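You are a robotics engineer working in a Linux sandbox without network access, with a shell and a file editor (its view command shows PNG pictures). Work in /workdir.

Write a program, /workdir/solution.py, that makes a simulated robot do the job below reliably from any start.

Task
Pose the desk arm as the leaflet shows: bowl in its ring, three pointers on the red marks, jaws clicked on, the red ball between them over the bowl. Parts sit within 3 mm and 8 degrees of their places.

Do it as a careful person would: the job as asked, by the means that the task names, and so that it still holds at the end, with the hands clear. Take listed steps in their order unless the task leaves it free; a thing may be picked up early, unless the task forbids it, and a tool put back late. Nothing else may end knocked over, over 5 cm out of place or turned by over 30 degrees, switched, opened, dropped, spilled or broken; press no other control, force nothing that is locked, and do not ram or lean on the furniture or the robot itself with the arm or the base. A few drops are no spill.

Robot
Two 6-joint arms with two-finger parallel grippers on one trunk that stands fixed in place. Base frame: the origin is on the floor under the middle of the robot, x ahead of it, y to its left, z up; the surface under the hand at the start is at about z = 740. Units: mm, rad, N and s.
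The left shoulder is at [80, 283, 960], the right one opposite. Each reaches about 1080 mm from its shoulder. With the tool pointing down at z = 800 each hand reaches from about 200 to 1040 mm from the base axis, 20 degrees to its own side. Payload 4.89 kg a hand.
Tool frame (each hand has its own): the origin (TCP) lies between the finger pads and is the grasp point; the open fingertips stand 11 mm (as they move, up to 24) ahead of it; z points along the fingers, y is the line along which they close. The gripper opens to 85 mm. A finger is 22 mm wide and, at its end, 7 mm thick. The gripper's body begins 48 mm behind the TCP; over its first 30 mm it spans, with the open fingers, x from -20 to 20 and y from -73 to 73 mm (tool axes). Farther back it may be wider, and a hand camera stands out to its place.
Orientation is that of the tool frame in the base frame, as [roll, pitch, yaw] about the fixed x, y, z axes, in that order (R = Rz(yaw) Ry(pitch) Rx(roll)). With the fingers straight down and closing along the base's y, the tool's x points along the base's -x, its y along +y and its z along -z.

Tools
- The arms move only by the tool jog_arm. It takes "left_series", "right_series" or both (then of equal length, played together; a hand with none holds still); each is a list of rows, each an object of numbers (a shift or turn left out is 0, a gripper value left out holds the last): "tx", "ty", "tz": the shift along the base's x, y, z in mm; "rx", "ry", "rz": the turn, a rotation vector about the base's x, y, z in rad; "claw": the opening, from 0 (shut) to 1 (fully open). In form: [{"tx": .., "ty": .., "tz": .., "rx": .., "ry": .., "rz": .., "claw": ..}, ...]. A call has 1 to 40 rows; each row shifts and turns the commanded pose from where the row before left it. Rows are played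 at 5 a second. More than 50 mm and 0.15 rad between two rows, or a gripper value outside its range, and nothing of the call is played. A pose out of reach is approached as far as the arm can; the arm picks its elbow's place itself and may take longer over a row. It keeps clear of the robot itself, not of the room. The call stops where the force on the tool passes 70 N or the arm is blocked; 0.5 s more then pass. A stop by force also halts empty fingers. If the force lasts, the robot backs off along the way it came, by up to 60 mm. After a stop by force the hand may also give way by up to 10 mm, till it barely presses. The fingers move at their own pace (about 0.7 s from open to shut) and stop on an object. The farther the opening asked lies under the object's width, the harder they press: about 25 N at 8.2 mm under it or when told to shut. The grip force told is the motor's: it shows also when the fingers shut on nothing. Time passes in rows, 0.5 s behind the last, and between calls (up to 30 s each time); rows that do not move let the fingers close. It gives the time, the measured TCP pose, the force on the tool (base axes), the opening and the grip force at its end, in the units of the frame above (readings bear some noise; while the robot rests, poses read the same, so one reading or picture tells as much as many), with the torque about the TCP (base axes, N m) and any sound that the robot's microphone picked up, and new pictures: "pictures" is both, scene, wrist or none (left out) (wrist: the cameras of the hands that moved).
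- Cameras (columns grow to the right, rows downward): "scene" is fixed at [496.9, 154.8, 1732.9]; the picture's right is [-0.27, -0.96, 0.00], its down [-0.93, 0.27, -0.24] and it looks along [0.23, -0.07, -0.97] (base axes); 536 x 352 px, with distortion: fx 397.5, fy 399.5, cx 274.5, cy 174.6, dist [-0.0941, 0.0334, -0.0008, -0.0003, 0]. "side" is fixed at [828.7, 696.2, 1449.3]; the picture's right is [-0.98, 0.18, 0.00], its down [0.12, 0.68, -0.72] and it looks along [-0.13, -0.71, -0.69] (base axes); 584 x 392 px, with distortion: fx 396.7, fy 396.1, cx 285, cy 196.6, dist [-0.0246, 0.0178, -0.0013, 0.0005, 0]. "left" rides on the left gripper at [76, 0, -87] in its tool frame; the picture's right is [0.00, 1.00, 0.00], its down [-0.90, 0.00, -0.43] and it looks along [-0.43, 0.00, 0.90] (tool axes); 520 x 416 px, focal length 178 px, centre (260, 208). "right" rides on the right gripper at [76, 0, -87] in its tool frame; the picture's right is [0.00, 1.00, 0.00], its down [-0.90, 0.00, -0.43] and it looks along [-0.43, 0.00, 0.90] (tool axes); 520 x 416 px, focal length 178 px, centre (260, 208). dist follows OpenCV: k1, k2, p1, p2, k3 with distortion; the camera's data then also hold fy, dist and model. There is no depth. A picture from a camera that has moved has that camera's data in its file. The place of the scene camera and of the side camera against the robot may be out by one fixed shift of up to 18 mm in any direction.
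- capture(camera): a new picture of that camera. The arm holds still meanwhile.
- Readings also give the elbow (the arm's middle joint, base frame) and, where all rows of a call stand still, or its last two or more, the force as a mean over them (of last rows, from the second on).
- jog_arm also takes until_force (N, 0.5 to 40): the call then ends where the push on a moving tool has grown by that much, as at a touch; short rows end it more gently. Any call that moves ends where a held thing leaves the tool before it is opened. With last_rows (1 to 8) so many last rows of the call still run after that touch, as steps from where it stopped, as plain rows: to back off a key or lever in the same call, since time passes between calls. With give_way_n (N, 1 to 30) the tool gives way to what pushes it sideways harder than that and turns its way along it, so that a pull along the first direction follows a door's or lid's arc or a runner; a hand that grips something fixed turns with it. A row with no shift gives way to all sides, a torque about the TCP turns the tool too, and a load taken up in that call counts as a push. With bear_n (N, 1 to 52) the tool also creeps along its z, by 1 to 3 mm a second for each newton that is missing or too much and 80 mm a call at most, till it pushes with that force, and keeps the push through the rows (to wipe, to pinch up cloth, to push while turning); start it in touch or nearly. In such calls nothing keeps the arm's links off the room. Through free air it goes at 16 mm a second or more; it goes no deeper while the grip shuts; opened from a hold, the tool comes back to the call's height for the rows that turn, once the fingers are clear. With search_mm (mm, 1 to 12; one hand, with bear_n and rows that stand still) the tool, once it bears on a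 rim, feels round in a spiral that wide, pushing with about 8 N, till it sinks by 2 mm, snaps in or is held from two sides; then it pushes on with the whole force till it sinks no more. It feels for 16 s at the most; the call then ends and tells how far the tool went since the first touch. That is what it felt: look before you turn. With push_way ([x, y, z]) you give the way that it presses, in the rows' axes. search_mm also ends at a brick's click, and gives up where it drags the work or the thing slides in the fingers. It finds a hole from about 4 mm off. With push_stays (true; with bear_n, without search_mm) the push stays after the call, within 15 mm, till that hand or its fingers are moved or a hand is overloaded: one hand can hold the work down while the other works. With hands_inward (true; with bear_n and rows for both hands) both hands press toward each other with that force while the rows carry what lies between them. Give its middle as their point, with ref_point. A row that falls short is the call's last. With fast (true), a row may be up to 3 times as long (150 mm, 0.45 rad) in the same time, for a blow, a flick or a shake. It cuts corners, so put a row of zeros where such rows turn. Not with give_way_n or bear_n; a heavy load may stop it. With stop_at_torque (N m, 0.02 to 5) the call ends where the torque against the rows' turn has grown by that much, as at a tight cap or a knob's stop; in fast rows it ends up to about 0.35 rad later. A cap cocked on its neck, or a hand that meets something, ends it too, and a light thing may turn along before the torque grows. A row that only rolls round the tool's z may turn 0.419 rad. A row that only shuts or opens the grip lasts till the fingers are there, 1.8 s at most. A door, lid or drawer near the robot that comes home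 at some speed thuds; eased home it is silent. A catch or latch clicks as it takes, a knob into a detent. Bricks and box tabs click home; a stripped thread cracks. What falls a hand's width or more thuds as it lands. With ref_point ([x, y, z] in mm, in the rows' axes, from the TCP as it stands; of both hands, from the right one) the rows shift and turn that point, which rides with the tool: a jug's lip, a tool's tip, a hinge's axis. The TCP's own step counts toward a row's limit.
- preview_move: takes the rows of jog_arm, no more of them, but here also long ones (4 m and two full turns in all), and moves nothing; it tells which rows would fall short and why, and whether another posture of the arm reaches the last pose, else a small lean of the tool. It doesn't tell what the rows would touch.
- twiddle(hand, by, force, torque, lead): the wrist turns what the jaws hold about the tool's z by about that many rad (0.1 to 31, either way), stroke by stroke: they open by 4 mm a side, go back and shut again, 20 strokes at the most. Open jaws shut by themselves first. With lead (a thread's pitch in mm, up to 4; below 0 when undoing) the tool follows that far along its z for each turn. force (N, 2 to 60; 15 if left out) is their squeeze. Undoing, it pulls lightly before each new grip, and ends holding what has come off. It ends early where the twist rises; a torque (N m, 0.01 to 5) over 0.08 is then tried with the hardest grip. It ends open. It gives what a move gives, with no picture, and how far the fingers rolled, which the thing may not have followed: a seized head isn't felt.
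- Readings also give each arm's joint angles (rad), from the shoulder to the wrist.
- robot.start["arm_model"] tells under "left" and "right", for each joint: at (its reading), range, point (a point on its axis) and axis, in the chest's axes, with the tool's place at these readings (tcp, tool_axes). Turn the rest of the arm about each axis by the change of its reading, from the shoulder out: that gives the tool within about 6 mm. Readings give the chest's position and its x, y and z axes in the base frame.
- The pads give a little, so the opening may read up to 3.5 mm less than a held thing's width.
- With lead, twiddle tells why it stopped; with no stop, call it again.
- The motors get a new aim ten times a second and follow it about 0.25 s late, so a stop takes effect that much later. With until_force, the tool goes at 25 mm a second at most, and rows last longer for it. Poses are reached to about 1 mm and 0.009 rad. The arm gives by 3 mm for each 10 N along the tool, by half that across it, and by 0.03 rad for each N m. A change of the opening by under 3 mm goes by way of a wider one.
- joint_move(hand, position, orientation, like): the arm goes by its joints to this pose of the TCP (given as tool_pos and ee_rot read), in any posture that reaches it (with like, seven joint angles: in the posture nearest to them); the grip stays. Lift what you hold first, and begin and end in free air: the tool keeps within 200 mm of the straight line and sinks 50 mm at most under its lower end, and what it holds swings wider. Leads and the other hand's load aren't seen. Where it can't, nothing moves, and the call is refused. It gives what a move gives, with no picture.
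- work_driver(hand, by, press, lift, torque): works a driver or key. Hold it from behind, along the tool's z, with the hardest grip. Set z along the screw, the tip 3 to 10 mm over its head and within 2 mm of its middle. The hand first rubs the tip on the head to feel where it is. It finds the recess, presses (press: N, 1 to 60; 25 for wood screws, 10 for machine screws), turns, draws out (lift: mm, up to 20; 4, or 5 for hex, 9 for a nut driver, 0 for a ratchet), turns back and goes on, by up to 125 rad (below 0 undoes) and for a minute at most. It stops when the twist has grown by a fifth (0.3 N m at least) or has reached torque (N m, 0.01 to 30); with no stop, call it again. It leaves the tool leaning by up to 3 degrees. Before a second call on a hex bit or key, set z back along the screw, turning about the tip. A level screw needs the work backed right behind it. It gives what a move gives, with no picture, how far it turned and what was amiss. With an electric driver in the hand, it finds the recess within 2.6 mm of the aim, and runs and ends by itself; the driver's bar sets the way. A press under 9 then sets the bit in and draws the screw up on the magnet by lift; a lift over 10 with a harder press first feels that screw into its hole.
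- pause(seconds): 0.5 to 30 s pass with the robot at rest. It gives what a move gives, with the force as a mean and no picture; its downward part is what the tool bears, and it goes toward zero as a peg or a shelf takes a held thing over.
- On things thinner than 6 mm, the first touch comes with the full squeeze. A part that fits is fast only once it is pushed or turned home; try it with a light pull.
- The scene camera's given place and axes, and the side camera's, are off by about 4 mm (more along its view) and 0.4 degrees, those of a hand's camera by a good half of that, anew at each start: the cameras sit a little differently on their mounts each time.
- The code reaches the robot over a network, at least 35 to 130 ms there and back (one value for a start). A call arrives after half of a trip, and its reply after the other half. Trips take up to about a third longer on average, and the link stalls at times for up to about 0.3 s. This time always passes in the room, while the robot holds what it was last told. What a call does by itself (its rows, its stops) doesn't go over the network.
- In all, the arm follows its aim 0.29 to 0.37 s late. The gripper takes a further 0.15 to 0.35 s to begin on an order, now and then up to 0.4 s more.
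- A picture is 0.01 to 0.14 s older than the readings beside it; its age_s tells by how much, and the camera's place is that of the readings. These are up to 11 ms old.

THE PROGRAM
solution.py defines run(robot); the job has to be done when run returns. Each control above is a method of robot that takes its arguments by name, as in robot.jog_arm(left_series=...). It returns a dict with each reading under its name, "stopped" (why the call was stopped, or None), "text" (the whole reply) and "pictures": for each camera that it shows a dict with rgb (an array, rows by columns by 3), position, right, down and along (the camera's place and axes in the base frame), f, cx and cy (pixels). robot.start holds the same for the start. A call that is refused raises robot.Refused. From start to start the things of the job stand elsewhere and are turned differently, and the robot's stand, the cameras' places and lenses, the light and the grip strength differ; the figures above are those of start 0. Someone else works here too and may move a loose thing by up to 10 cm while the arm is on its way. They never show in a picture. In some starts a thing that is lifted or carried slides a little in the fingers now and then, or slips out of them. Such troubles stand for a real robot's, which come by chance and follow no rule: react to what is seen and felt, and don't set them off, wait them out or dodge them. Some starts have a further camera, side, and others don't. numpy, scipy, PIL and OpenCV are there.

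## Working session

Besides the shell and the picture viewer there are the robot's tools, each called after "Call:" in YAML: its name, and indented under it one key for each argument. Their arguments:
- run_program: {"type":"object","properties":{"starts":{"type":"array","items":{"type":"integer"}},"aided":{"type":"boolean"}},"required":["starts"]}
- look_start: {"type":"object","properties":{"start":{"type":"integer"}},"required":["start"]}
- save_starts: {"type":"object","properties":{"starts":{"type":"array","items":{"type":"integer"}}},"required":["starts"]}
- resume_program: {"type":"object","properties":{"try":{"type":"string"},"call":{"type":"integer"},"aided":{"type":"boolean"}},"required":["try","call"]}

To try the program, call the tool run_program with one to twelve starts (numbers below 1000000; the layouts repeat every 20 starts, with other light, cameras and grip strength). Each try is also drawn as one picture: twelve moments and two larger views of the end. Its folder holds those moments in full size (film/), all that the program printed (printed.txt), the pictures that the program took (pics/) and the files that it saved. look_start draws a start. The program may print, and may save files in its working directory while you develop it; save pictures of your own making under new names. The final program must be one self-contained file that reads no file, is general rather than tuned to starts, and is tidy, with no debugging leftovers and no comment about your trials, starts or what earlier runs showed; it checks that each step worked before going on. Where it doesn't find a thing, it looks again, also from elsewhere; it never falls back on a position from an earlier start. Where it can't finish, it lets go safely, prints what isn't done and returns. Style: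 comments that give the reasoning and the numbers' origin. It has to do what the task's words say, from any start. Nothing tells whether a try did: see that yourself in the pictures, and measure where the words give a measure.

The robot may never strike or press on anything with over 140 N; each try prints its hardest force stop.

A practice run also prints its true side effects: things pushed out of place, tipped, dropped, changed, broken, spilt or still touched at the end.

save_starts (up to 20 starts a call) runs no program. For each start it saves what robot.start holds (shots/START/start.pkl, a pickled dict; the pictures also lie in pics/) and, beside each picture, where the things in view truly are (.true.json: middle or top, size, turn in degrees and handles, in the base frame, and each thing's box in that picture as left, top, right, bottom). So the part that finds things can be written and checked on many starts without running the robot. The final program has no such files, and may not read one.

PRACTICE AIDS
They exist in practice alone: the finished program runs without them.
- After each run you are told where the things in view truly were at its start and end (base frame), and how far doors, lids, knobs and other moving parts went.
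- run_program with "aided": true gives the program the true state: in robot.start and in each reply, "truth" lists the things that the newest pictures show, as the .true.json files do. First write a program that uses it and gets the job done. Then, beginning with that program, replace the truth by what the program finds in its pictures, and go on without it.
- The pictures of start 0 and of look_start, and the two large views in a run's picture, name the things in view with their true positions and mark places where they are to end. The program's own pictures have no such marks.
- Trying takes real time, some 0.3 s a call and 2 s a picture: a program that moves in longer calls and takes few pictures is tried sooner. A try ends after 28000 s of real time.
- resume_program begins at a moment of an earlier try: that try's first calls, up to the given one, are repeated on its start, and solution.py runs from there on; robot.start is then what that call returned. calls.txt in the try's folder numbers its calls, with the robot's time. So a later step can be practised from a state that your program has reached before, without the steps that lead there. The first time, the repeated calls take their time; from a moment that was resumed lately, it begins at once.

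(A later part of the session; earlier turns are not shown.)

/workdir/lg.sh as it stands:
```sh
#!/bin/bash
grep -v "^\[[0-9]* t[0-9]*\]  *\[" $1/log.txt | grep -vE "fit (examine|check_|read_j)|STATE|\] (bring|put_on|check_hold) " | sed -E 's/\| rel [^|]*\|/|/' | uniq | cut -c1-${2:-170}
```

```bash
cd /workdir; sed -n 225,360p src/g_job.py
```

```text
            # Rolled by half a turn, a jaw shows the same edges but for its pegs, which are black.
            rolled = pose @ shift(z=16) @ turn(X, 180)
            pegs = [solid.corners.mean(0) for solid in thing.solids[-2:]]
            here, there = (min(view.brightness(apply(p, pegs)) for view in views) for p in (pose, rolled))
            if here > 1.8 * there:
                pose, share = self.fit_thing(thing, views, rolled, (6, 6, 4, 4, 4, 6), NARROW)
        if share > 0.5 and again and (share < GOOD_FIT or gap(pose, guess)[0] > 40):
            return self.examine(thing, pose, again=False)
        if share > GOOD_FIT:
            thing.pose = pose
        return share > GOOD_FIT

    def find(self, thing):
        """Look where a part was last, then where it would have fallen from there, then over the whole table."""
        last, thing.pose = thing.pose, None
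        if last is not None:
            fall = last[2, 3] - TABLE - self.floor(last[:3, 3])
            if self.examine(thing, last) or fall > 50 and self.examine(thing, shift(z=8 - fall) @ last):
                return
        centre = apply(self.board, (-60, -100 if thing is self.bowl else 250, 0))
        for view in self.overviews(centre[1]):
            if any(self.examine(thing, guess) for guess in self.spot(thing, view, centre, 450, thing.rests[0])):
                return
        raise Trouble(f"the {thing.name} was not found")


# ---------------------------------------------------------------- handling the loose parts

# A way to hold a part: the tool's pose on it, its width between the pads, and the pose to bring it to.
Hold = namedtuple("Hold", "grip width goal")
# On the board's frame: a spot behind the bowl where a jaw has room to turn, and others to put a part down.
STATION = (-88, 328)
RETREAT = 50                   # how far the opened hand draws back along its fingers
SPOTS = ((-88, 355), (-170, 340), (-10, 355), (-90, 430), (-200, 240), (-180, 430))


class Handling(Bench):
    def __init__(self, robot):
        super().__init__(robot)
        self.trail = []            # the tool poses by which the held part has come

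    def check_still_there(self, thing):
        """Someone may have moved the part since it was found."""
        pose, share = self.fit_thing(thing, [self.hand.look()], thing.pose, (1, 1, 0.5, 0.3, 0.3, 1), (4, 2, 2))
        if share < 0.5 or gap(pose, thing.pose)[0] > 2.5:
            raise Trouble(f"the {thing.name} is no longer where it was seen")

    def pick(self, thing, holds):
        """Take a part with the first hold that is free and in reach, here and at its goal. Returns it, or None."""
        hand = self.hand
        for (margin, play), hold in itertools.product(((1.5, 12), (0.4, 7)), holds):
            down, opening = thing.pose @ hold.grip, max(hold.width + play, 26)
            above = down @ shift(z=-45)
            descent = down, down @ shift(z=-20), above, shift(z=40) @ above
            if (all(self.room(pose, opening, but=thing) > margin for pose in descent)
                    and self.room(hold.goal @ hold.grip, hold.width + 7, but=thing) > 0.3
                    and (way := self.route(above, down, hold.goal @ hold.grip @ shift(z=-RETREAT)))):
                break
        else:
            return None
        hand.grip(opening)
        hand.move(*way)
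        self.check_still_there(thing)
        hand.move(down, step=5, until_force=4)
        self.check_still_there(thing)
        hand.settle(down)
        if abs(hand.grip(0) - hold.width) > 3.5:
            raise Trouble(f"the fingers shut to {hand.opening:.0f} mm on the {thing.name}")
        self.held, self.in_hand, self.trail = thing, inverse(hand.pose) @ thing.pose, [hand.pose]
        return hold

    def check_hold(self):
        """Measure how the part sits in the fingers: it may have slid along the pads or swung between them."""
        thing, view = self.held, self.hand.look()
        if self.hand.opening < 1.5:
            raise Trouble(f"the {thing.name} has left the fingers")
        pads = self.hand.pose @ shift(z=16)
        starts = [(x, 0, z, 0, 0, 0) for x, z in ((0, 0), (0, 5), (5, 0), (-5, 0), (0, 12))]
        if thing is self.ball:
            spread = 4, 0.5, 4, 0.01, 0.01, 0.01
        else:
            spread = (4, 1, 4, 4, 8, 3) if thing is self.bowl else (4, 0.5, 4, 0.5, 8, 0.5)
            starts += [(0, 0, 0, 0, swing, 0) for swing in (10, -10, 22, -22)]

        def pose(numbers):
            return pads @ nudge(numbers) @ shift(z=-16) @ self.in_hand

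        numbers, share = best_fit(fit([view], lambda n: [(thing.solids, pose(n))], start, spread, self.scene(), reaches)
                                  for start in starts for reaches in (WIDE[1:], NARROW))
        if share < GOOD_FIT:
            raise Trouble(f"the {thing.name} does not sit right in the fingers")
        self.in_hand = inverse(self.hand.pose) @ pose(numbers)

    def holding_at(self, pose):
        """The tool pose that puts the held part at this pose."""
        return pose @ inverse(self.in_hand)

    def carry(self, *poses):
        way = [self.holding_at(pose) for pose in poses]
        self.hand.move(*way, step=25)
        self.trail += way

    def bring(self, goal, detours):
        """Carry the held part to a goal as low as there is room, so that it would not fall far.

        It goes by the first free one of the detours (lists of points on the board), and rises at its end.
        """
        hand, start = self.hand, self.hand.pose @ self.in_hand
        bottom = apply(start, corners_of(self.held.solids))[:, 2].min() - TABLE
        for height, detour in itertools.product((28, 45, 100, 190), detours):
            lifted = shift(*hand.pose[:3, 2] * max(height - bottom, 16) / hand.pose[2, 2]) @ start
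            points = [apply(self.board, (x, y, 0)) for x, y in detour]
            way = [lifted] + [moved_to(goal, (x, y, lifted[2, 3])) for x, y, _ in points]
            way += [moved_to(goal, (*way[-1][:2, 3], max(goal[2, 3], lifted[2, 3]))), goal]
            tools = [self.holding_at(pose) for pose in way]
            if self.free(tools, hand.opening, 8) and hand.reaches(*tools):
                return self.carry(*way)
        raise Trouble(f"there is no free way for the {self.held.name}")

    def lower(self, pose, beyond, force, guided=-np.inf):
        """Take the held part down through a pose in small steps, till a touch or a snap.

        The hand steers over the pose. Below the height `guided` it yields to sideways push instead,
        at the 0.15 mm a newton by which the robot gives; such a push would jam the part on its guide.
        """
        hand, aim = self.hand, self.holding_at(pose)
        if not hand.reaches(aim @ shift(z=-RETREAT)):
            raise Trouble(f"the {self.held.name} has swung so far that the hand could not draw back from it")
        free, self.link.heard = hand.force(), ""
        for _ in range(40):
            miss, push = aim[:3, 3] - hand.pose[:3, 3], hand.reading("force") - free
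            touch = push[2] > force - 1 and hand.force()[2] - free[2] > force
            if touch or miss[2] > beyond or "snap" in self.link.heard:
                return
            aside = 0.4 * miss[:2] if -miss[2] > guided else 0.15 * push[:2]
            if stopped := hand.slide([*aside, -np.clip(-miss[2] / 3, 0.7, 1.5)]):
```

```bash
cd /workdir; cat src/b_solid.py src/c_models.py src/d_fit.py
```

```text
# ---------------------------------------------------------------- solid models

class Solid:
    """A convex piece of a part, given by its corners.

    edges: "all" (outline and creases), "outline", or "none" for a rough piece that is only in the way.
    """

    def __init__(self, corners, edges="all"):
        self.corners = np.asarray(corners, float)
        self.edges = edges
        hull = ConvexHull(self.corners)
        self.faces = hull.equations
        self.planes = np.unique(self.faces.round(5), axis=0)
        shared = [(f, g, k) for f, row in enumerate(hull.neighbors) for k, g in enumerate(row) if f < g]
        self.sides = np.array([(f, g) for f, g, _ in shared])
        self.ends = np.array([self.corners[np.delete(hull.simplices[f], k)] for f, _, k in shared])
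        bend = np.prod(self.faces[self.sides, :3], axis=1).sum(1)
        self.crease = (bend < 0.5) & (edges == "all")

    def seen_edges(self, eye):
        facing = (self.faces[:, :3] @ eye + self.faces[:, 3] > 0)[self.sides].sum(1)
        return self.ends[((facing == 1) | (facing == 2) & self.crease) & (self.edges != "none")]

    def hides(self, eye, points):
        """Whether the lines from the eye to the points meet this piece, with a margin if it is rough."""
        outside = self.planes[:, :3] @ eye + self.planes[:, 3] - (1.5 if self.edges == "none" else 0.05)
        rate = (points - eye) @ self.planes[:, :3].T + 1e-9
        cross = -outside / rate
        return np.where(rate < 0, cross, 0).max(1).clip(0) < np.where(rate > 0, cross, 1).min(1).clip(max=1)

    def clearance(self, points):
        """How far all the points lie beyond one of the faces: never more than their true distance."""
        return (points @ self.planes[:, :3].T + self.planes[:, 3]).min(0).max()


def clearance(solids, pose, scene):
    """A lower bound, up to 20 mm, for the gap between posed solids and a scene: a list of (solids, pose)."""
    least = 20
    for pieces, other in scene:
        there = inverse(other) @ pose
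        corners = apply(there, corners_of(solids))
        for b in pieces:
            if b.clearance(corners) < least:
                back = apply(inverse(there), b.corners)
                least = min(least, *(max(a.clearance(back), b.clearance(apply(there, a.corners))) for a in solids))
    return least


def corners_of(solids):
    return np.vstack([solid.corners for solid in solids])


def box(xs, ys, zs, edges="all"):
    return Solid(list(itertools.product(xs, ys, zs)), edges)


def circle(radius, centre=(0, 0), count=48):
    angles = np.linspace(0, 2 * np.pi, count, endpoint=False)
    return np.asarray(centre) + radius * np.column_stack([np.cos(angles), np.sin(angles)])


def slab(outline, zs, edges="all"):
    """An outline in the x-y plane, drawn out along z."""
    return Solid([(x, y, z) for x, y in outline for z in zs], edges)


def cheek(outline, ys, edges="all"):
    """An outline in the x-z plane, drawn out along y."""
    return Solid([(x, y, z) for x, z in outline for y in ys], edges)


def wedge(angle, tip, foot, width):
    """The outline of a pointer or mark on a dial, with its tip and foot at these radii."""
    along = np.array([np.cos(np.radians(angle)), np.sin(np.radians(angle))])
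    across = np.array([-along[1], along[0]]) * width / 2
    return [tip * along, foot * along + across, foot * along - across]


def strap(length, radius):
    """The outline of a link with round ends."""
    return np.vstack([circle(radius, (x, 0), 20) for x in (0, length)])


def lathed(profile, count=40):
    """A body round the z axis, from pairs of height and radius."""
    return Solid([(x, y, z) for z, radius in profile for x, y in circle(radius, count=count)], "outline")


# The sizes below were measured by fitting these solids to close pictures of the kit.
# The board's frame stands on the table under the turntable's axis. A link's frame has x along the
# link and y toward the dials. Pieces that touch are drawn 0.1 mm apart, so both keep their edges.

TABLE = 740
PLATE = 8
RING = np.array([-51.4, 192.1, PLATE])
FOLDED = np.array([-30.0, 0.0, 0.0])       # turntable, upper arm, forearm in the leaflet's first picture
MARKS = np.array([15.0, 45.0, 45.0])       # the same at the red marks
ASIDE = np.array([-30.0, 45.0, 45.0])      # the same, raised but turned away from over the bowl
SEAT = np.array([86.1, 19.0, -7.0])        # where the orange jaw sits on the forearm; the white one is opposite

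BOARD = [box((-107.1, 128.6), (-71.7, 251.6), (0, PLATE)),
         slab(circle(47.2, RING[:2]), (8.1, 12.5), "outline"),
         slab(circle(58), (29.4, 31.4)),
         slab(wedge(195, 44.1, 56.6, 13.2), (31.5, 31.6)),
         box((-30, 30), (-30, 30), (10, 27), "none")]
TURNTABLE = [slab(circle(32.9), (31.5, 39.2)),
             slab(wedge(90, 45.7, 31.9, 8.9), (31.9, 35.7)),
             box((-16.1, 16.1), (-15.4, 15.4), (39.3, 83.3)),
             cheek(circle(30, (0, 70)), (16, 17.1))]
UPPER_ARM = [cheek(strap(100, 11.7), (18, 21)), cheek(strap(100, 11.7), (-21, -18)),
             box((45.4, 113.5), (-17.7, 17.7), (-13.4, 13.4)),
             cheek(circle(30, (100, 0)), (21.3, 22.4)),
             cheek(wedge(90, 23.6, 11.8, 10), (18.5, 20.5))]
FOREARM = [cheek(strap(55.3, 11.7), (23, 26)), cheek(strap(55.3, 11.7), (-26, -23)),
           box((36.5, 71.7), (-22.7, 22.7), (-12.8, 12.8)),
           box((71.8, 97.9), (-29.8, 29.8), (-12.4, -7.6)),
           cheek(wedge(90, 23.6, 11.8, 10), (23.3, 25.7)),
           box((82.2, 90), (15.1, 22.9), (-7.5, 3.3), "outline"),
           box((82.2, 90), (-22.9, -15.1), (-7.5, 3.3), "outline")]
# To keep clear of: the table, the balls' tray with the yellow and the green one, and a sloping face
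# behind which the leaflet's easel stands.
SURROUNDINGS = [box((-900, 900), (-900, 900), (-50, 0), "none"), box((78, 122), (285, 435), (0, 4), "none"),
                *(slab(circle(13, (100, y), 12), (4, 31), "none") for y in (310, 410)),
                cheek(((135, 0), (255, 265), (400, 265), (400, 0)), (60, 550), "none")]

BOWL_PROFILE = (0, 31), (12, 43.1), (30, 52.5), (52, 60.3), (75.9, 66.9)
BOWL = [lathed(BOWL_PROFILE)]
# The same as a shell, for what may fall into it. It is drawn thin: brushed from inside, the light bowl gives way.
BOWL_SHELL = [slab(circle(31, count=12), (0, 3), "none"),
              *(Solid([(x, y, z) for z, radius in tier for inset in (0, 0.5)
                       for x, y in circle(radius - inset, count=24)[[k - 2, k - 1, k]]], "none")
                for tier in (BOWL_PROFILE[:2], BOWL_PROFILE[1:3], BOWL_PROFILE[2:]) for k in range(0, 24, 2))]
BALL_RADIUS = 13
BALL = [lathed([(-13.1 * np.cos(a), 13.1 * np.sin(a)) for a in np.radians(np.arange(5, 180, 10))], 36)]


def jaw(peg_side):
    """Hub, mouth of its square hole, blade and two pegs; the origin is at the hole's lower end."""
    return [box((-10, 10), (-9, 9), (0, 16)),
            box((-4.5, 4.5), (-4.5, 4.5), (16.1, 16.15), "outline"),
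            box((10.1, 58), (-3, 3), (0, 16)),
            *(box((x - 3, x + 3), (3.1 * peg_side, 12.2 * peg_side), (0.1, 6), "outline") for x in (32.6, 51.6))]


def jaw_rests(peg_side):
    """How a jaw can lie: upright, upside down, and on either side, where hub, tip and pegs make it slope."""
    turns = np.eye(4), turn(X, 180), turn(Y, 7) @ turn(X, 90 * peg_side), turn(Y, -5) @ turn(X, -90 * peg_side)
    return [shift(z=-apply(pose, corners_of(jaw(peg_side)))[:, 2].min()) @ pose for pose in turns]


def desk_arm(board, joints):
    """The three moving links as a scene."""
    turntable = board @ turn(Z, 90 + joints[0])
    upper = turntable @ shift(z=70) @ turn(Y, -joints[1])
    return [(TURNTABLE, turntable), (UPPER_ARM, upper), (FOREARM, upper @ shift(100) @ turn(Y, joints[2]))]


def forearm(board, joints):
    return desk_arm(board, joints)[-1][1]


def fingertip(opening):
    """How far the tips stand ahead of the TCP: they swing on 57 mm links (felt out on the table)."""
    return 24.2 - 57 + np.sqrt(57 ** 2 - (opening / 2 - 5.5) ** 2)


@lru_cache
def gripper(opening):
    """The palm, the fingers and their inner and outer links in the tool's frame."""
    tip, half = fingertip(opening), opening / 2
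    finger = ((half, tip), (half + 7.5, tip), (half + 9, tip - 16), (half + 14, tip - 24), (half + 14, tip - 38),
              (half, tip - 38))
    inner = ((half, tip - 38), (half + 15, tip - 38), (half + 15, tip - 50), (20, -80), (3, -75))
    outer = ((half, tip - 38), (half + 24, tip - 38), (half + 32, tip - 46), (67, -70), (67, -90), (40, -100))
    return [box((-20, 20), (-40, 40), (-78, -48), "none"),
            *(Solid([(x, side * y, z) for x in (-width, width) for y, z in outline], "none")
              for width, outline in ((11, finger), (20, inner), (15, outer)) for side in (-1, 1))]


# Out of the camera's sight: the gripper's body, its flange and the camera's housing in the tool's frame,
# and the housings of the robot's wrist, whose axes cross this far behind the TCP (from its arm model).
WRIST_LENGTH = 242
MOUNTING = [slab(circle(44, count=8), (-140, -78), "none"), slab(circle(55, count=8), (-240, -140), "none"),
            box((38, 104), (-24, 24), (-130, -92), "none")]
WRIST = [box((-50, 150), (-175, 175), (-50, 50), "none")]


# ---------------------------------------------------------------- pictures and model fits

# A right fit finds 0.8 to 1 of its edge points, a wrong one mostly under 0.6.
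GOOD_FIT, SURE_FIT = 0.68, 0.85
# How many pixels the rounds of a fit search, for a close guess and for a rough one.
NARROW, WIDE = (3, 2, 2), (12, 8, 6, 4, 3, 2, 2)


class View:
    """One picture of a hand camera, with the hand's state at that moment."""

    def __init__(self, picture, tool, opening, mount):
        self.rgb = cv2.GaussianBlur(picture["rgb"].astype(np.float32), (0, 0), 0.6)
        self.focal = picture["f"]
        # The given centre counts from the picture's corner, array indices from a pixel's middle.
        self.centre = np.array([picture["cx"], picture["cy"]]) - 0.5
        self.given = np.eye(4)
        self.given[:3] = np.column_stack([picture[k] for k in ("right", "down", "along", "position")])
        self.tool, self.gripper, self.mount = tool, gripper(round(opening, 1)), mount

    @property
    def camera(self):
        """The given camera pose with the hand's calibration applied."""
        return self.given @ nudge(self.mount)

    def project(self, points, camera=None):
        local = apply(inverse(self.camera if camera is None else camera), points)
        return self.centre + self.focal * local[..., :2] / np.maximum(local[..., 2:], 1e-3)

    def inside(self, pixels, margin=4):
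        return ((pixels > margin) & (pixels < np.array(self.rgb.shape[1::-1]) - margin)).all(-1)

    def colours(self, pixels):
        return cv2.remap(self.rgb, pixels.astype(np.float32), None, cv2.INTER_CUBIC,
                         borderMode=cv2.BORDER_REPLICATE)

    def brightness(self, points):
        return self.colours(self.project(points)[None]).max(-1).mean()


class Edges:
    """Points on the edges that a scene should show in a view, and where the picture has them.

    A scene is a list of (solids, pose). Only the first `fitted` entries give points; the rest, and
    the gripper, just hide them.
    """

    def __init__(self, view, camera, scene, fitted, reach):
        self.view = view
        pieces = [(k, solid, pose) for k, (solids, pose) in enumerate(scene + [(view.gripper, view.tool)])
                  for solid in solids]
        rows = [self.sample(view, camera, n, *piece) for n, piece in enumerate(pieces) if piece[0] < fitted]
        piece, self.part, self.local, world, self.normal = map(np.concatenate, zip(*rows))
        pixels = view.project(world, camera)
        keep = np.flatnonzero(view.inside(pixels))
        for n, (_, solid, pose) in enumerate(pieces):
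            back = inverse(pose)
            keep = keep[(piece[keep] == n) | ~solid.hides(apply(back, camera[:3, 3]), apply(back, world[keep]))]
        keep = keep[~self.crowded(pixels[keep], self.normal[keep], max(3.2, reach))]
        self.part, self.local, self.normal = self.part[keep], self.local[keep], self.normal[keep]
        self.offset, self.weight = self.search(pixels[keep], reach)
        self.found = pixels[keep] + self.offset[:, None] * self.normal

    @staticmethod
    def sample(view, camera, number, part, solid, pose):
        """Points about 2.5 pixels apart along a piece's edges, with the edges' normals in the picture."""
        ends = solid.seen_edges(apply(inverse(pose), camera[:3, 3]))
        ends = ends[apply(inverse(camera) @ pose, ends)[..., 2].min(1) > 15]
        run = np.diff(view.project(apply(pose, ends), camera), axis=1)[:, 0]
        length = np.linalg.norm(run, axis=1) + 1e-9
        counts = np.minimum(length / 2.5 + 0.7, 150).astype(int)
        edge = np.repeat(np.arange(len(ends)), counts)
        share = (np.arange(len(edge)) - np.repeat(np.cumsum(counts) - counts, counts) + 0.5) / counts[edge]
        local = ends[edge, 0] + share[:, None] * (ends[edge, 1] - ends[edge, 0])
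        normal = (run[:, ::-1] * [1, -1] / length[:, None])[edge]
        return np.full(len(edge), number), np.full(len(edge), part), local, apply(pose, local), normal

    @staticmethod
    def crowded(pixels, normal, radius):
        """Parallel edges within the search's reach get mixed up, and under 3 pixels apart they merge."""
        crowd = np.zeros(len(pixels), bool)
        i, j = cKDTree(pixels).query_pairs(radius, output_type="ndarray").T
        apart = np.abs(((pixels[i] - pixels[j]) * normal[i]).sum(1))
        near = (np.abs((normal[i] * normal[j]).sum(1)) > 0.9) & (apart > 0.8)
        crowd[i[near]] = crowd[j[near]] = True
        return crowd

    def search(self, pixels, reach):
        """The offset of the best colour step along each normal, and a weight for its contrast."""
        if not len(pixels):
            return np.zeros(0), np.zeros(0)
        steps = np.arange(-reach - 1, reach + 1.1, 0.5)
        line = pixels[:, None] + steps[:, None] * self.normal[:, None]
        along = self.normal[:, None, ::-1] * [1, -1]
        colours = sum(self.view.colours(line + k * along) for k in (-1, 0, 1)) / 3
        slope = np.linalg.norm(colours[:, 2:] - colours[:, :-2], axis=2)
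        before, here, after = slope[:, :-2], slope[:, 1:-1], slope[:, 2:]
        peaks = np.where((here >= before) & (here > after), here, 0)
        best = np.argmax(np.sqrt(peaks) * np.exp(-(steps[2:-2] / reach) ** 2), axis=1)
        before, here, after, peak = (a[np.arange(len(best)), best] for a in (before, here, after, peaks))
        fine = 0.25 * (after - before) / np.maximum(2 * here - before - after, 1e-6)
        # Grain and soft shadows give steps of up to 4 grey levels a pixel; from 16 on an edge is clear.
        return steps[2:-2][best] + fine.clip(-0.25, 0.25), ((peak - 4) / 12).clip(0, 1)

    def misses(self, camera, scene):
        """How far, in pixels, the scene's edges lie from those found."""
        poses = np.array([pose for _, pose in scene])[self.part]
        world = np.einsum("nij,nj->ni", poses[:, :3, :3], self.local) + poses[:, :3, 3]
        return ((self.view.project(world, camera) - self.found) * self.normal).sum(1)


def fit(views, scene, guess, spread, hiding=(), reaches=(6, 4, 2.5, 2, 2), camera=None):
    """Adjust the numbers `guess` till the edges of scene(numbers) lie on those in the views.

    spread is how far each number may plausibly be off, reaches how many pixels each round searches.
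    With camera(view, numbers), the numbers may also move the cameras. Returns the numbers and the
    share of the model's edge points that found an edge within a pixel.
    """
    guess, spread, hiding = np.array(guess, float), np.array(spread, float), list(hiding)
    camera = camera or (lambda view, numbers: view.camera)

    def look(numbers, reach):
        parts = scene(numbers)
        return [Edges(view, camera(view, numbers), parts + hiding, len(parts), reach) for view in views]

    def misses(numbers):
        parts = scene(numbers)
        return np.concatenate([e.misses(camera(e.view, numbers), parts) for e in edges])

    numbers = guess.copy()
    for reach in reaches:
        edges = look(numbers, reach)
        contrast = np.concatenate([e.weight for e in edges])
        miss = misses(numbers)
        slopes = np.column_stack([(misses(numbers + d) - miss) / 0.01 for d in 0.01 * np.eye(len(guess))])
        step = np.zeros(len(guess))
        for scale in (reach / 2, reach / 3, reach / 4, reach / 4):
            weight = contrast / (1 + ((miss + slopes @ step) / scale) ** 2) ** 2
            normal = slopes.T @ (weight[:, None] * slopes) + np.diag(spread ** -2)
            step = -np.linalg.solve(normal, slopes.T @ (weight * miss) + (numbers - guess) / spread ** 2)
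        numbers += step
    hits = np.concatenate([(np.abs(e.offset) < 1) & (e.weight > 0.15) for e in look(numbers, 2)])
    return numbers, hits.sum() / max(len(hits), 20)


def best_fit(fits):
    """The best of a lazy series of results with their shares; a sure one ends the series."""
    best = None, 0
    for result, share in fits:
        if share > best[1]:
            best = result, share
        if share > SURE_FIT:
            break
    return best
```

```bash
cd /workdir; cat src/e_spot.py src/f_hand.py src/dbg.py
```

```text
# ---------------------------------------------------------------- finding things by colour and shape

def paleness(rgb):
    """High on white and on the warm grey plate; as low on black and on strong colours as on the bluish
    table. A camera's colour cast only adds a constant to it."""
    pale = np.log(rgb[..., 0] + 10) - 0.75 * np.log(rgb[..., 2] + 10)
    return np.where(rgb.min(-1) > 0.55 * rgb.max(-1), pale, np.percentile(pale, 35))


def tint(hue, width):
    """A measure that is high where a picture has a strong colour of about this hue."""
    def likeness(rgb):
        hsv = cv2.cvtColor(rgb, cv2.COLOR_RGB2HSV)
        return hsv[..., 1] ** 2 * np.exp(-(wrap(hsv[..., 0] - hue) / width) ** 2) * (hsv[..., 2] > 35)
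    return likeness


class Thing:
    """A part to be found.

    shades: how high `measure` is on each of its solids, where the table has 0. height: the level of
    what is seen from above. rests: how it may lie on a surface. pitch: mm to a pixel of the search.
    turns: 1 for each of its axes about which a turn shows. shell: its solids as an obstacle.
    """

    def __init__(self, name, solids, measure, shades, height, rests=(np.eye(4),), yaw_step=360, pitch=1.5,
                 turns=(1, 1, 1), shell=None):
        self.name, self.solids, self.measure, self.shades = name, solids, measure, shades
        self.height, self.rests, self.yaw_step, self.pitch = height, rests, yaw_step, pitch
        self.freedom, self.shell = np.r_[1, 1, 1, turns].clip(1e-3), shell or solids
        self.pose = None

    def stencil(self, pose):
        """The thing from above, and a mask for the band along its edges; both centred on the origin."""
        corners = [apply(pose, solid.corners) for solid in self.solids]
        half = int(max(np.abs(c[:, :2]).max() for c in corners) / self.pitch) + 6
        shape = np.zeros((2 * half + 1, 2 * half + 1), np.float32)
        for points, shade in sorted(zip(corners, self.shades), key=lambda pair: pair[0][:, 2].max()):
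            outline = cv2.convexHull(np.int32(16 * (points[:, :2] / self.pitch + half)))
            cv2.fillConvexPoly(shape, outline, shade, shift=4)
        mask = np.float32(cv2.morphologyEx(shape, cv2.MORPH_GRADIENT, np.ones((9, 9))) > 0)
        shape = cv2.GaussianBlur(shape, (0, 0), 0.8)
        shape = mask * (shape - np.average(shape, weights=mask))
        return shape / np.sqrt((shape ** 2).sum() * mask.sum()), mask / mask.sum()

    def spot(self, view, centre, radius, rest):
        """Likely poses within a square on the table, best first, by correlation with its stencil."""
        steps = np.arange(-radius, radius, self.pitch)
        xs, ys = np.meshgrid(centre[0] + steps, centre[1] + steps)
        pixels = view.project(np.dstack([xs, ys, np.full_like(xs, TABLE + self.height)]))
        seen = view.inside(pixels, 0)
        top = self.measure(view.colours(pixels).clip(0, 255))
        top = np.where(seen, top, np.percentile(top, 35)).astype(np.float32)
        poses = [turn(Z, yaw) @ rest for yaw in range(0, 360, self.yaw_step)]
        best, which = np.zeros(top.shape), np.zeros(top.shape, int)
        for n, (shape, mask) in enumerate(map(self.stencil, poses)):
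            variance = cv2.filter2D(top ** 2, -1, mask) - cv2.filter2D(top, -1, mask) ** 2
            # The added 0.05 keeps faint shadows on the bare table from scoring.
            score = seen * cv2.filter2D(top, -1, shape) / np.sqrt(variance + 0.05 ** 2)
            which[score > best] = n
            best = np.maximum(best, score)
        peaks = np.argwhere((best > 0.4) & (best == cv2.dilate(best, np.ones((25, 25)))))
        peaks = peaks[np.argsort(-best[tuple(peaks.T)])]
        return [shift(xs[r, c], ys[r, c], TABLE) @ poses[which[r, c]] for r, c in peaks]


# ---------------------------------------------------------------- the robot's hands

DOWN = turn(Y, 180)            # fingers down, closing along y, the camera on the robot's side
CAMERA = (76, 0, -87)          # the hand camera in the tool frame
FULL_OPENING = 85
SHIFTS, TURNS = ("tx", "ty", "tz"), ("rx", "ry", "rz")


def tool_pose(point, yaw=0.0, lean=0.0):
    """Fingers down at a point, the camera looking along yaw; lean tips the fingers that way too."""
    return shift(*point) @ turn(Z, yaw) @ turn(Y, -lean) @ DOWN


def pinch(point, width, yaw=0.0, lean=0.0):
    """The tool pose whose fingertips end at a point when they hold something of this width."""
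    return tool_pose(point, yaw, lean) @ shift(z=-fingertip(width))


def viewpoint(target, yaw, lean, distance):
    """The tool pose whose camera is `distance` from the target and has it clear of the fingers."""
    return tool_pose(target, yaw, lean) @ shift(z=-distance) @ shift(*np.negative(CAMERA))


class Link:
    """The robot and its latest readings; not every reply brings all of them."""

    def __init__(self, robot):
        self.robot, self.readings, self.heard = robot, dict(robot.start), ""

    def call(self, control, **arguments):
        try:
            reply = getattr(self.robot, control)(**arguments)
        except self.robot.Refused as refusal:
            raise Trouble(f"{control} was refused: {refusal}") from None
        self.readings.update(reply)
        self.heard += "".join(line for line in reply["text"].splitlines() if line.startswith("heard"))
        return reply


class Hand:
    def __init__(self, link, side):
        self.link, self.side = link, side
        self.sign = 1 if side == "left" else -1
        self.shoulder = np.array([60, 420 * self.sign, 960])
        self.mount = np.zeros(6)       # the camera's calibration, shared with all its views
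        self.board = None              # where this hand finds the board; the hands differ by a millimetre

    def reading(self, name):
        return np.array(self.link.readings[f"{self.side}_{name}"], float)

    @property
    def pose(self):
        pose = shift(*self.reading("tool_pos"))
        pose[:3, :3] = Rotation.from_euler("xyz", self.reading("ee_rot")).as_matrix()
        return pose

    @property
    def opening(self):
        return float(self.reading("opening"))

    def roll(self, pose):
        """The turn about the vertical, counted without passing the wrist's stop behind the hand."""
        middle = -20 * self.sign
        (a, b), (c, d) = (pose @ inverse(DOWN))[:2, :2]
        return middle + wrap(heading((a + d, c - b)) - middle)

    def arm(self, pose):
        """The line from the shoulder to the wrist, for the tool at this pose."""
        return apply(pose, (0, 0, -WRIST_LENGTH)) - self.shoulder

    def shape(self, pose, opening):
        """The hand at a pose as a scene. The wrist's housings lie toward the shoulder, however the tool rolls."""
        wrist = pose @ shift(z=-WRIST_LENGTH)
        across = unit(np.cross(Z, self.arm(pose)))
        back = unit(np.cross(across, pose[:3, 2]))
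        wrist[:3, :3] = np.column_stack([back, across, np.cross(back, across)])
        return [(gripper(round(opening, 1)) + MOUNTING, pose), (WRIST, wrist)]

    def stages(self, way, step, degrees):
        """Poses at most `step` mm and `degrees` apart on the straight lines through a list of poses."""
        stages = way[:1]
        for start, goal in zip(way, way[1:]):
            roll = self.roll(goal) - self.roll(start)
            tilt = np.degrees(rotation_between(start, turn(Z, -roll) @ goal))
            count = 1 + int(max(gap(start, goal)[0] / step, (abs(roll) + np.linalg.norm(tilt)) / degrees))
            stages += [moved_to(turn(Z, roll * t) @ turn(tilt, t) @ start, (1 - t) * start[:3, 3] + t * goal[:3, 3])
                       for t in np.linspace(0, 1, count + 1)[1:]]
        return stages

    def rows(self, poses, step, degrees=7.5):
        stages = self.stages([self.pose, *poses], step, degrees)
        return [dict(zip(SHIFTS + TURNS, map(float, np.r_[b[:3, 3] - a[:3, 3], rotation_between(a, b)])))
                for a, b in zip(stages, stages[1:])]

    def play(self, rows, **options):
        """Play rows, and two still ones so that the readings settle. Returns why it stopped, if it did."""
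        rows = rows + [{}, {}]
        for first in range(0, len(rows), 40):
            reply = self.link.call("jog_arm", **{f"{self.side}_series": rows[first:first + 40]}, **options)
            if reply["stopped"]:
                return reply["stopped"]
        return None

    def move(self, *poses, step=40, **options):
        stopped = self.play(self.rows(poses, step), **options)
        distance, angle = gap(self.pose, poses[-1])
        if stopped or distance > 12 or angle > 5:
            raise Trouble(f"the {self.side} hand ended {distance:.0f} mm from its aim: {stopped or 'out of reach'}")

    def slide(self, way, **options):
        """One small shift. Returns why it stopped, if it did."""
        return self.play([dict(zip(SHIFTS, map(float, way)))], **options)

    def settle(self, pose, within=0.4):
        """Take out the millimetre or so that friction in the robot's joints leaves after a move."""
        for _ in range(5):
            miss = pose[:3, 3] - self.pose[:3, 3]
            if np.linalg.norm(miss) < within:
                return
            self.slide(0.7 * miss)

    def raised(self, pose, height, slant):
        """The pose raised to a height over the table, if it is lower, and drawn in by `slant` times the rise."""
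        rise = max(0, TABLE + height - pose[2, 3])
        return shift(*slant * rise * unit((self.shoulder - pose[:3, 3])[:2]), rise) @ pose

    def reaches(self, *poses):
        """The preview passes poses that the stretched arm misses by a centimetre, so ask for 18 mm more."""
        farther = [shift(*18 * unit(self.arm(pose))) @ pose for pose in poses]
        try:
            reply = self.link.call("preview_move", **{f"{self.side}_series": self.rows(farther, 400, 60)})
        except Trouble:
            return False
        return "every row is in reach" in reply["text"]

    def grip(self, opening):
        """Open to this width, or with 0 squeeze. Returns the width that the fingers stopped at."""
        self.play([{"claw": opening / FULL_OPENING}])
        return self.opening

    def force(self):
        """The force on the resting tool as a mean, since one reading has 0.5 N of noise."""
        self.play([{}] * 4)
        return self.reading("force")

    def look(self):
        picture = self.link.call("capture", camera=self.side)["pictures"][self.side]
        return View(picture, self.pose, self.opening, self.mount)




# ================= development only
import pickle, sys, time, traceback
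np.set_printoptions(precision=2, suppress=True, linewidth=200)
_S = dict(n=0, truth={}, t0=time.time(), calls=0, job=None, f=None)
def _p(P): return f"{P[:3,3]} rpy {Rotation.from_matrix(P[:3,:3]).as_euler('xyz',True).round(1)}"
def _log(*a):
    if _S['f'] is None: _S['f'] = open('log.txt', 'w')
    _S['f'].write(f"[{_S['calls']} t{_S['job'].link.readings.get('time',0):.0f}] " + ' '.join(map(str, a)) + '\n'); _S['f'].flush()
_print = print
def print(*a):
    _log(*a); _print(f"[{_S['calls']}]", ' '.join(map(str, a))[:(1500 if 'Traceback' in str(a) or _S.get('long') else 110)])
_call = Link.call
def _c(self, control, **k):
    r = _call(self, control, **k); _S['calls'] += 1
    for t in r.get('truth') or []: _S['truth'][t['name']] = t
    h = [l for l in r['text'].splitlines() if 'heard' in l or (control == 'jog_arm' and 'out of reach' in l)]
    if r['stopped'] or h: _log('   ', control, r['stopped'], h)
    return r
Link.call = _c
def _look(self):
    pic = self.link.call("capture", camera=self.side)["pictures"][self.side]
    v = View(pic, self.pose, self.opening, self.mount); v.n = _S['n']; _S['n'] += 1
    pickle.dump(dict({k: pic[k] for k in ('rgb','position','right','down','along','f','cx','cy')}, p=self.pose[:3,3], R=self.pose[:3,:3], opening=self.opening, side=self.side, mount=self.mount.copy(),
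        board=self.board, joints=_S['job'].joints.copy(), truth=dict(_S['truth']), state=_state(_S['job'])), open(f'v{v.n:03d}.pkl', 'wb'))
    return v
Hand.look = _look
_TH = 'bowl', 'orange', 'white', 'ball'
def _state(j):
    nm = lambda t: next((k for k in _TH if getattr(j, k) is t), None)
    return dict(hands={h.side: (h.board, h.mount.copy()) for h in (j.left, j.right)}, hand=j.hand.side, joints=j.joints.copy(), poses={k: getattr(j, k).pose for k in _TH},
        riders=[nm(t) for t in j.riders], held=nm(j.held), in_hand=j.in_hand, trail=list(j.trail), mb=j.measured_by and j.measured_by.side, swung=j.swung_aside)
def _restore(j, s):
    for h in (j.left, j.right): h.board = s['hands'][h.side][0]; h.mount[:] = s['hands'][h.side][1]
    j.hand = getattr(j, s['hand']); j.joints = s['joints']; j.riders = {getattr(j, k) for k in s['riders']}; j.held = s['held'] and getattr(j, s['held'])
    for k in _TH: getattr(j, k).pose = s['poses'][k]
    j.in_hand, j.trail, j.measured_by, j.swung_aside = s['in_hand'], s['trail'], s['mb'] and getattr(j, s['mb']), s['swung']
def _save(j, why):
    pickle.dump(_state(j), open(f"s{_S['calls']}.pkl", 'wb')); _log('STATE', why)
_fit = fit
def _tj(): return [_S['truth'].get(x, {}).get('now') for x in ('arm turntable', 'upper arm link', 'forearm link')]
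def fit(views, scene, guess, *a, **k):
    n, q = _fit(views, scene, guess, *a, **k); f = sys._getframe(1)
    while f.f_code.co_name in ('<genexpr>', 'best_fit', 'g', 'fit_thing', 'refine', 'fit_links', '<listcomp>'): f = f.f_back
    who = f.f_code.co_name
    _log('  fit', who, [v.n for v in views], n, f'{q:.2f}', _tj() if _S['truth'] and who in ('read_joints', 'calibrate') else '')
    return n, q
def _wrap(cls, name, show=None, save=False):
    f = getattr(cls, name)
    def g(self, *a, **k):
        if save: _save(self, name + ' ' + ' '.join(x.name for x in a if isinstance(x, Thing)))
        r = f(self, *a, **k)
        _log(name, *[x.name for x in a if isinstance(x, Thing)], r if isinstance(r, (bool, np.bool_, float)) else '', show(self, *a) if show else '')
        return r
    setattr(cls, name, g)
def _tr(t):
    o = next((v for k, v in _S['truth'].items() if k.replace('trial ', '').replace('target ', '') == t.name), None)
    return '' if o is None else f" | true {o.get('centre')} {o.get('yaw')} {o.get('tilt')}"
def _rel(j, t): return ('' if t.pose is None else _p(t.pose) + ' | rel ' + _p(inverse(j.place(t)) @ t.pose)) + _tr(t)
_wrap(Bench, 'calibrate', lambda j, *a: j.hand.side + ' ' + ('' if j.board is None else _p(j.board)))
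_wrap(Bench, 'examine', lambda j, t, *a: _rel(j, t))
_wrap(Handling, 'pick', lambda j, *a: f"{_p(j.in_hand)} op {j.hand.opening}" if j.held else 'NONE')
_wrap(Handling, 'check_hold', lambda j: f"{_p(j.in_hand)} op {j.hand.opening}", True)
_wrap(Handling, 'lower', lambda j, p, *a: f"{j.hand.pose[:3,3]-j.holding_at(p)[:3,3]} F {j.hand.reading('force')}")
_wrap(Handling, 'bring', None, True)
_wrap(Handling, 'set_aside')
_wrap(Job, 'lead', lambda j, *a: f"{j.hand.side} {j.joints} F {j.hand.reading('force')} M {j.hand.reading('moment')}")
for _n in ('arm_posed', 'seated', 'bowl_placed'): _wrap(Job, _n, None, True)
for _n in ('put_on', 'pose_arm', 'move_bowl'): _wrap(Job, _n, None, True)
_slide = Hand.slide
def _sl(self, way, **k):
    r = _slide(self, way, **k); f = sys._getframe(1)
    if f.f_code.co_name == 'lower' and f.f_locals['guided'] > 0:
        F = forearm(_S['job'].board, _S['job'].joints)[:3, :3].T
        _log('      ', F @ (self.pose[:3, 3] - f.f_locals['aim'][:3, 3]), F @ self.reading('force'))
    return r
Hand.slide = _sl
_init = Bench.__init__
def _i(self, robot): _S['job'] = self; _init(self, robot)
Bench.__init__ = _i
_main = run
def run(robot):
    try: _main(robot)
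    except Exception: print(traceback.format_exc())
    print('real', round(time.time() - _S['t0']), 'cpu', round(time.process_time()), 'pics', _S['n'])

def _resume(path, step, hook=None, last=9):
    steps0 = Job.steps
    def steps(job):
        job.link.call('pause', seconds=0.5); _restore(job, pickle.load(open('/workdir/runs/' + path, 'rb')))
        if hook:
            try: hook(job)
            except Trouble as t:
                print('Trouble (hook):', t); job.let_go()
        return steps0(job)[step:last]
    Job.steps = steps
def _drop(job, *poses, at=0.6):
    """Carry through the poses and open the fingers part way, as a slip would."""
    hand = job.hand; rows = hand.rows([job.holding_at(p) for p in poses], 25); k = int(at * len(rows)); w = hand.opening
    rows[k]['claw'] = (w + 8) / 85
    hand.play(rows[:k + 4]); hand.grip(0)
    raise Trouble('dropped at ' + _p(inverse(job.board) @ hand.pose))
def _dropper(at):
    def hook(job):
        job.carry = lambda *poses: (job.__dict__.pop('carry'), _drop(job, *poses, at=at))
        job.bring(shift(z=22) @ job.place(job.held), [[STATION]])
    return hook
```

```bash
cd /workdir; ./lg.sh runs/031_start17 170 | head -150
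```

```text
[6 t9]   fit board_guesses [0] [-0.22 -2.24  0.07] 0.93 
[26 t33]   fit calibrate [1, 2, 3, 4, 5] [ -1.09  -1.23   3.08  -0.11  -0.14   0.08  -0.37  -2.3   -0.07  -0.14 -29.95   0.24   0.24] 0.91 [-30.0, -0.0, 0.0]
[26 t33] calibrate True left [ 815.41 -154.54  739.93] rpy [ 0.   0.  -0.1]
[45 t68]   fit calibrate [6, 7, 8, 9, 10] [  1.67  -0.21   2.13   0.05   0.03  -0.49  -0.72  -0.83   0.6    0.21 -29.91   0.14   0.33] 0.92 [-30.0, -0.0, 0.0]
[45 t68] calibrate True right [ 814.69 -155.36  740.54] rpy [0.  0.  0.1]
[54 t81] examine bowl True [ 832.87 -326.32  739.96] rpy [0.2 0.2 0. ] | true [833.0, -326.0, 778.0] -110.0 0
[54 t81] bowl_placed False 
[66 t101] pick bowl  [ -0.38 -42.4   83.78] rpy [-179.9  -15.3  -90.1] op 4.4
[92 t139] lower  [-0.52  0.58 -2.23] F [-0.3 -0.4  4.4]
[94 t143] move_bowl  
[100 t153] examine bowl True [763.94  37.85 747.64] rpy [-0.4 -0.7  0.6] | true [764.0, 38.0, 786.0] -113.0 0
[100 t153] bowl_placed True 
[109 t164] arm_posed False 
[142 t207] lead  right [-29.95  44.61  -0.79] F [-2.7 -0.6 -8.7] M [ 0.59  0.06 -0.22]
[155 t252]     jog_arm None ['right hand out of reach, approached as far as the arm can: row 1 (row 1: joint 3 at its end (1 is at the shoulder); short by 3.0 mm and 0.03
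[157 t254]     jog_arm None ['right hand out of reach, approached as far as the arm can: row 1 (row 1: joint 3 at its end (1 is at the shoulder); short by 3.0 mm and 0.01
[159 t256]     jog_arm None ['right hand out of reach, approached as far as the arm can: row 2 (row 2: joint 3 at its end (1 is at the shoulder); short by 5.0 mm and 0.01
[160 t256] lead  right [-28.95  47.82  50.15] F [13.1 22.9  7. ] M [ 0.63 -0.11  0.32]
[172 t326] lead  right [14.97 44.98 45.17] F [  9.6 -16.6  -6.7] M [-0.66 -0.28  0.45]
[174 t331] pose_arm  
[180 t340] arm_posed False 
[195 t363] lead  right [16.75 45.37 42.37] F [-0.5 -0.6 -0.8] M [-0.01 -0.36 -0.03]
[213 t380] lead  right [16.64 46.85 47.5 ] F [ 0.5 -7.3  1.8] M [-0.59 -0.07 -0.05]
[225 t391] lead  right [14.78 45.1  45.06] F [  1.8 -11.5  -0.9] M [-0.63 -0.37  0.1 ]
[227 t396] pose_arm  
[233 t404] arm_posed True 
[255 t439] examine orange jaw True [763.5  153.15 740.01] rpy [-1.   0.2 70. ] | true [773.0, 174.0, 748.0] 100.0 0
[255 t439] seated orange jaw False 
[267 t459] pick orange jaw  [-2.06 -1.03 28.17] rpy [-180.    -0.2    0.2] op 17.8
[287 t486]     jog_arm None ['heard: snap']
[287 t486] lower  [ 0.12  0.46 -1.3 ] F [-0.4  0.1 -1. ]
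[304 t509] examine orange jaw True [757.61  -7.39 872.35] rpy [ -0.1   1.1 105. ] | true [753.0, 15.0, 880.0] 135.0 1
[304 t509] seated orange jaw True 
[313 t528] examine white jaw True [828.61 163.64 739.96] rpy [-0.7  0.1 78.7] | true [831.0, 186.0, 748.0] 109.0 0
[313 t528] seated white jaw False 
[322 t544] pick white jaw  [-0.06  1.06 30.94] rpy [-180.    15.1   -0.2] op 17.8
[346 t577]     jog_arm None ['heard: snap']
[346 t577] lower  [ 0.74  1.37 -2.46] F [-2.8 -0.2 -0.5]
[364 t601] examine white jaw True [795.28   2.74 869.68] rpy [ -0.4   1.5 104. ] | true [788.0, 24.0, 878.0] 134.0 2
[364 t601] seated white jaw True 
[364 t601] arm_posed False 
[387 t641] lead  right [14.33 44.57 46.09] F [0.6 3.  1.5] M [-0.02  0.08  0.07]
[405 t658] lead  right [15.28 45.15 45.97] F [ 3.2 -5.3 -2.3] M [-0.33  0.57  0.05]
[407 t663] pose_arm  
[413 t674] arm_posed True 
[433 t709] examine red ball True [915.45 205.6  757.53] rpy [-0.  0. -0.] | true [915.0, 205.0, 758.0] 90.0 0
[433 t709] seated red ball False 
[445 t727] pick red ball  [-0.31  0.51 17.67] rpy [-180.    -0.1 -180. ] op 26.4
[455 t742] lower  [ 0.04 -0.36  1.44] F [-0.5 -0.4 -0.3]
[472 t765] examine red ball True [764.44  37.99 886.92] rpy [ -0.    1.1 104.9] | true [764.0, 37.0, 887.0] 107.0 7
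[472 t765] seated red ball True 
[478 t774] examine bowl True [764.1   38.97 747.48] rpy [-0.1  0.   0.6] | true [764.0, 38.0, 786.0] -113.0 0
[478 t774] bowl_placed True 
[478 t774] arm_posed False 
[496 t807] lead  right [14.95 45.07 45.73] F [ 0.8 -0.3 -0.2] M [ 0.15 -0.7   0.09]
[510 t820] lead  right [14.91 45.04 45.1 ] F [ 2.3 -1.  -1.8] M [-0.2   0.58  0.05]
[512 t825] pose_arm  
[518 t836] arm_posed True 
[537 t862] examine red ball True [765.16  37.84 888.03] rpy [  0.    0.1 104.8] | true [765.0, 37.0, 888.0] 109.0 6
[537 t862] seated red ball True 
[537 t862] arm_posed True 
[539 t869] real 734 cpu 165 pics 129
```

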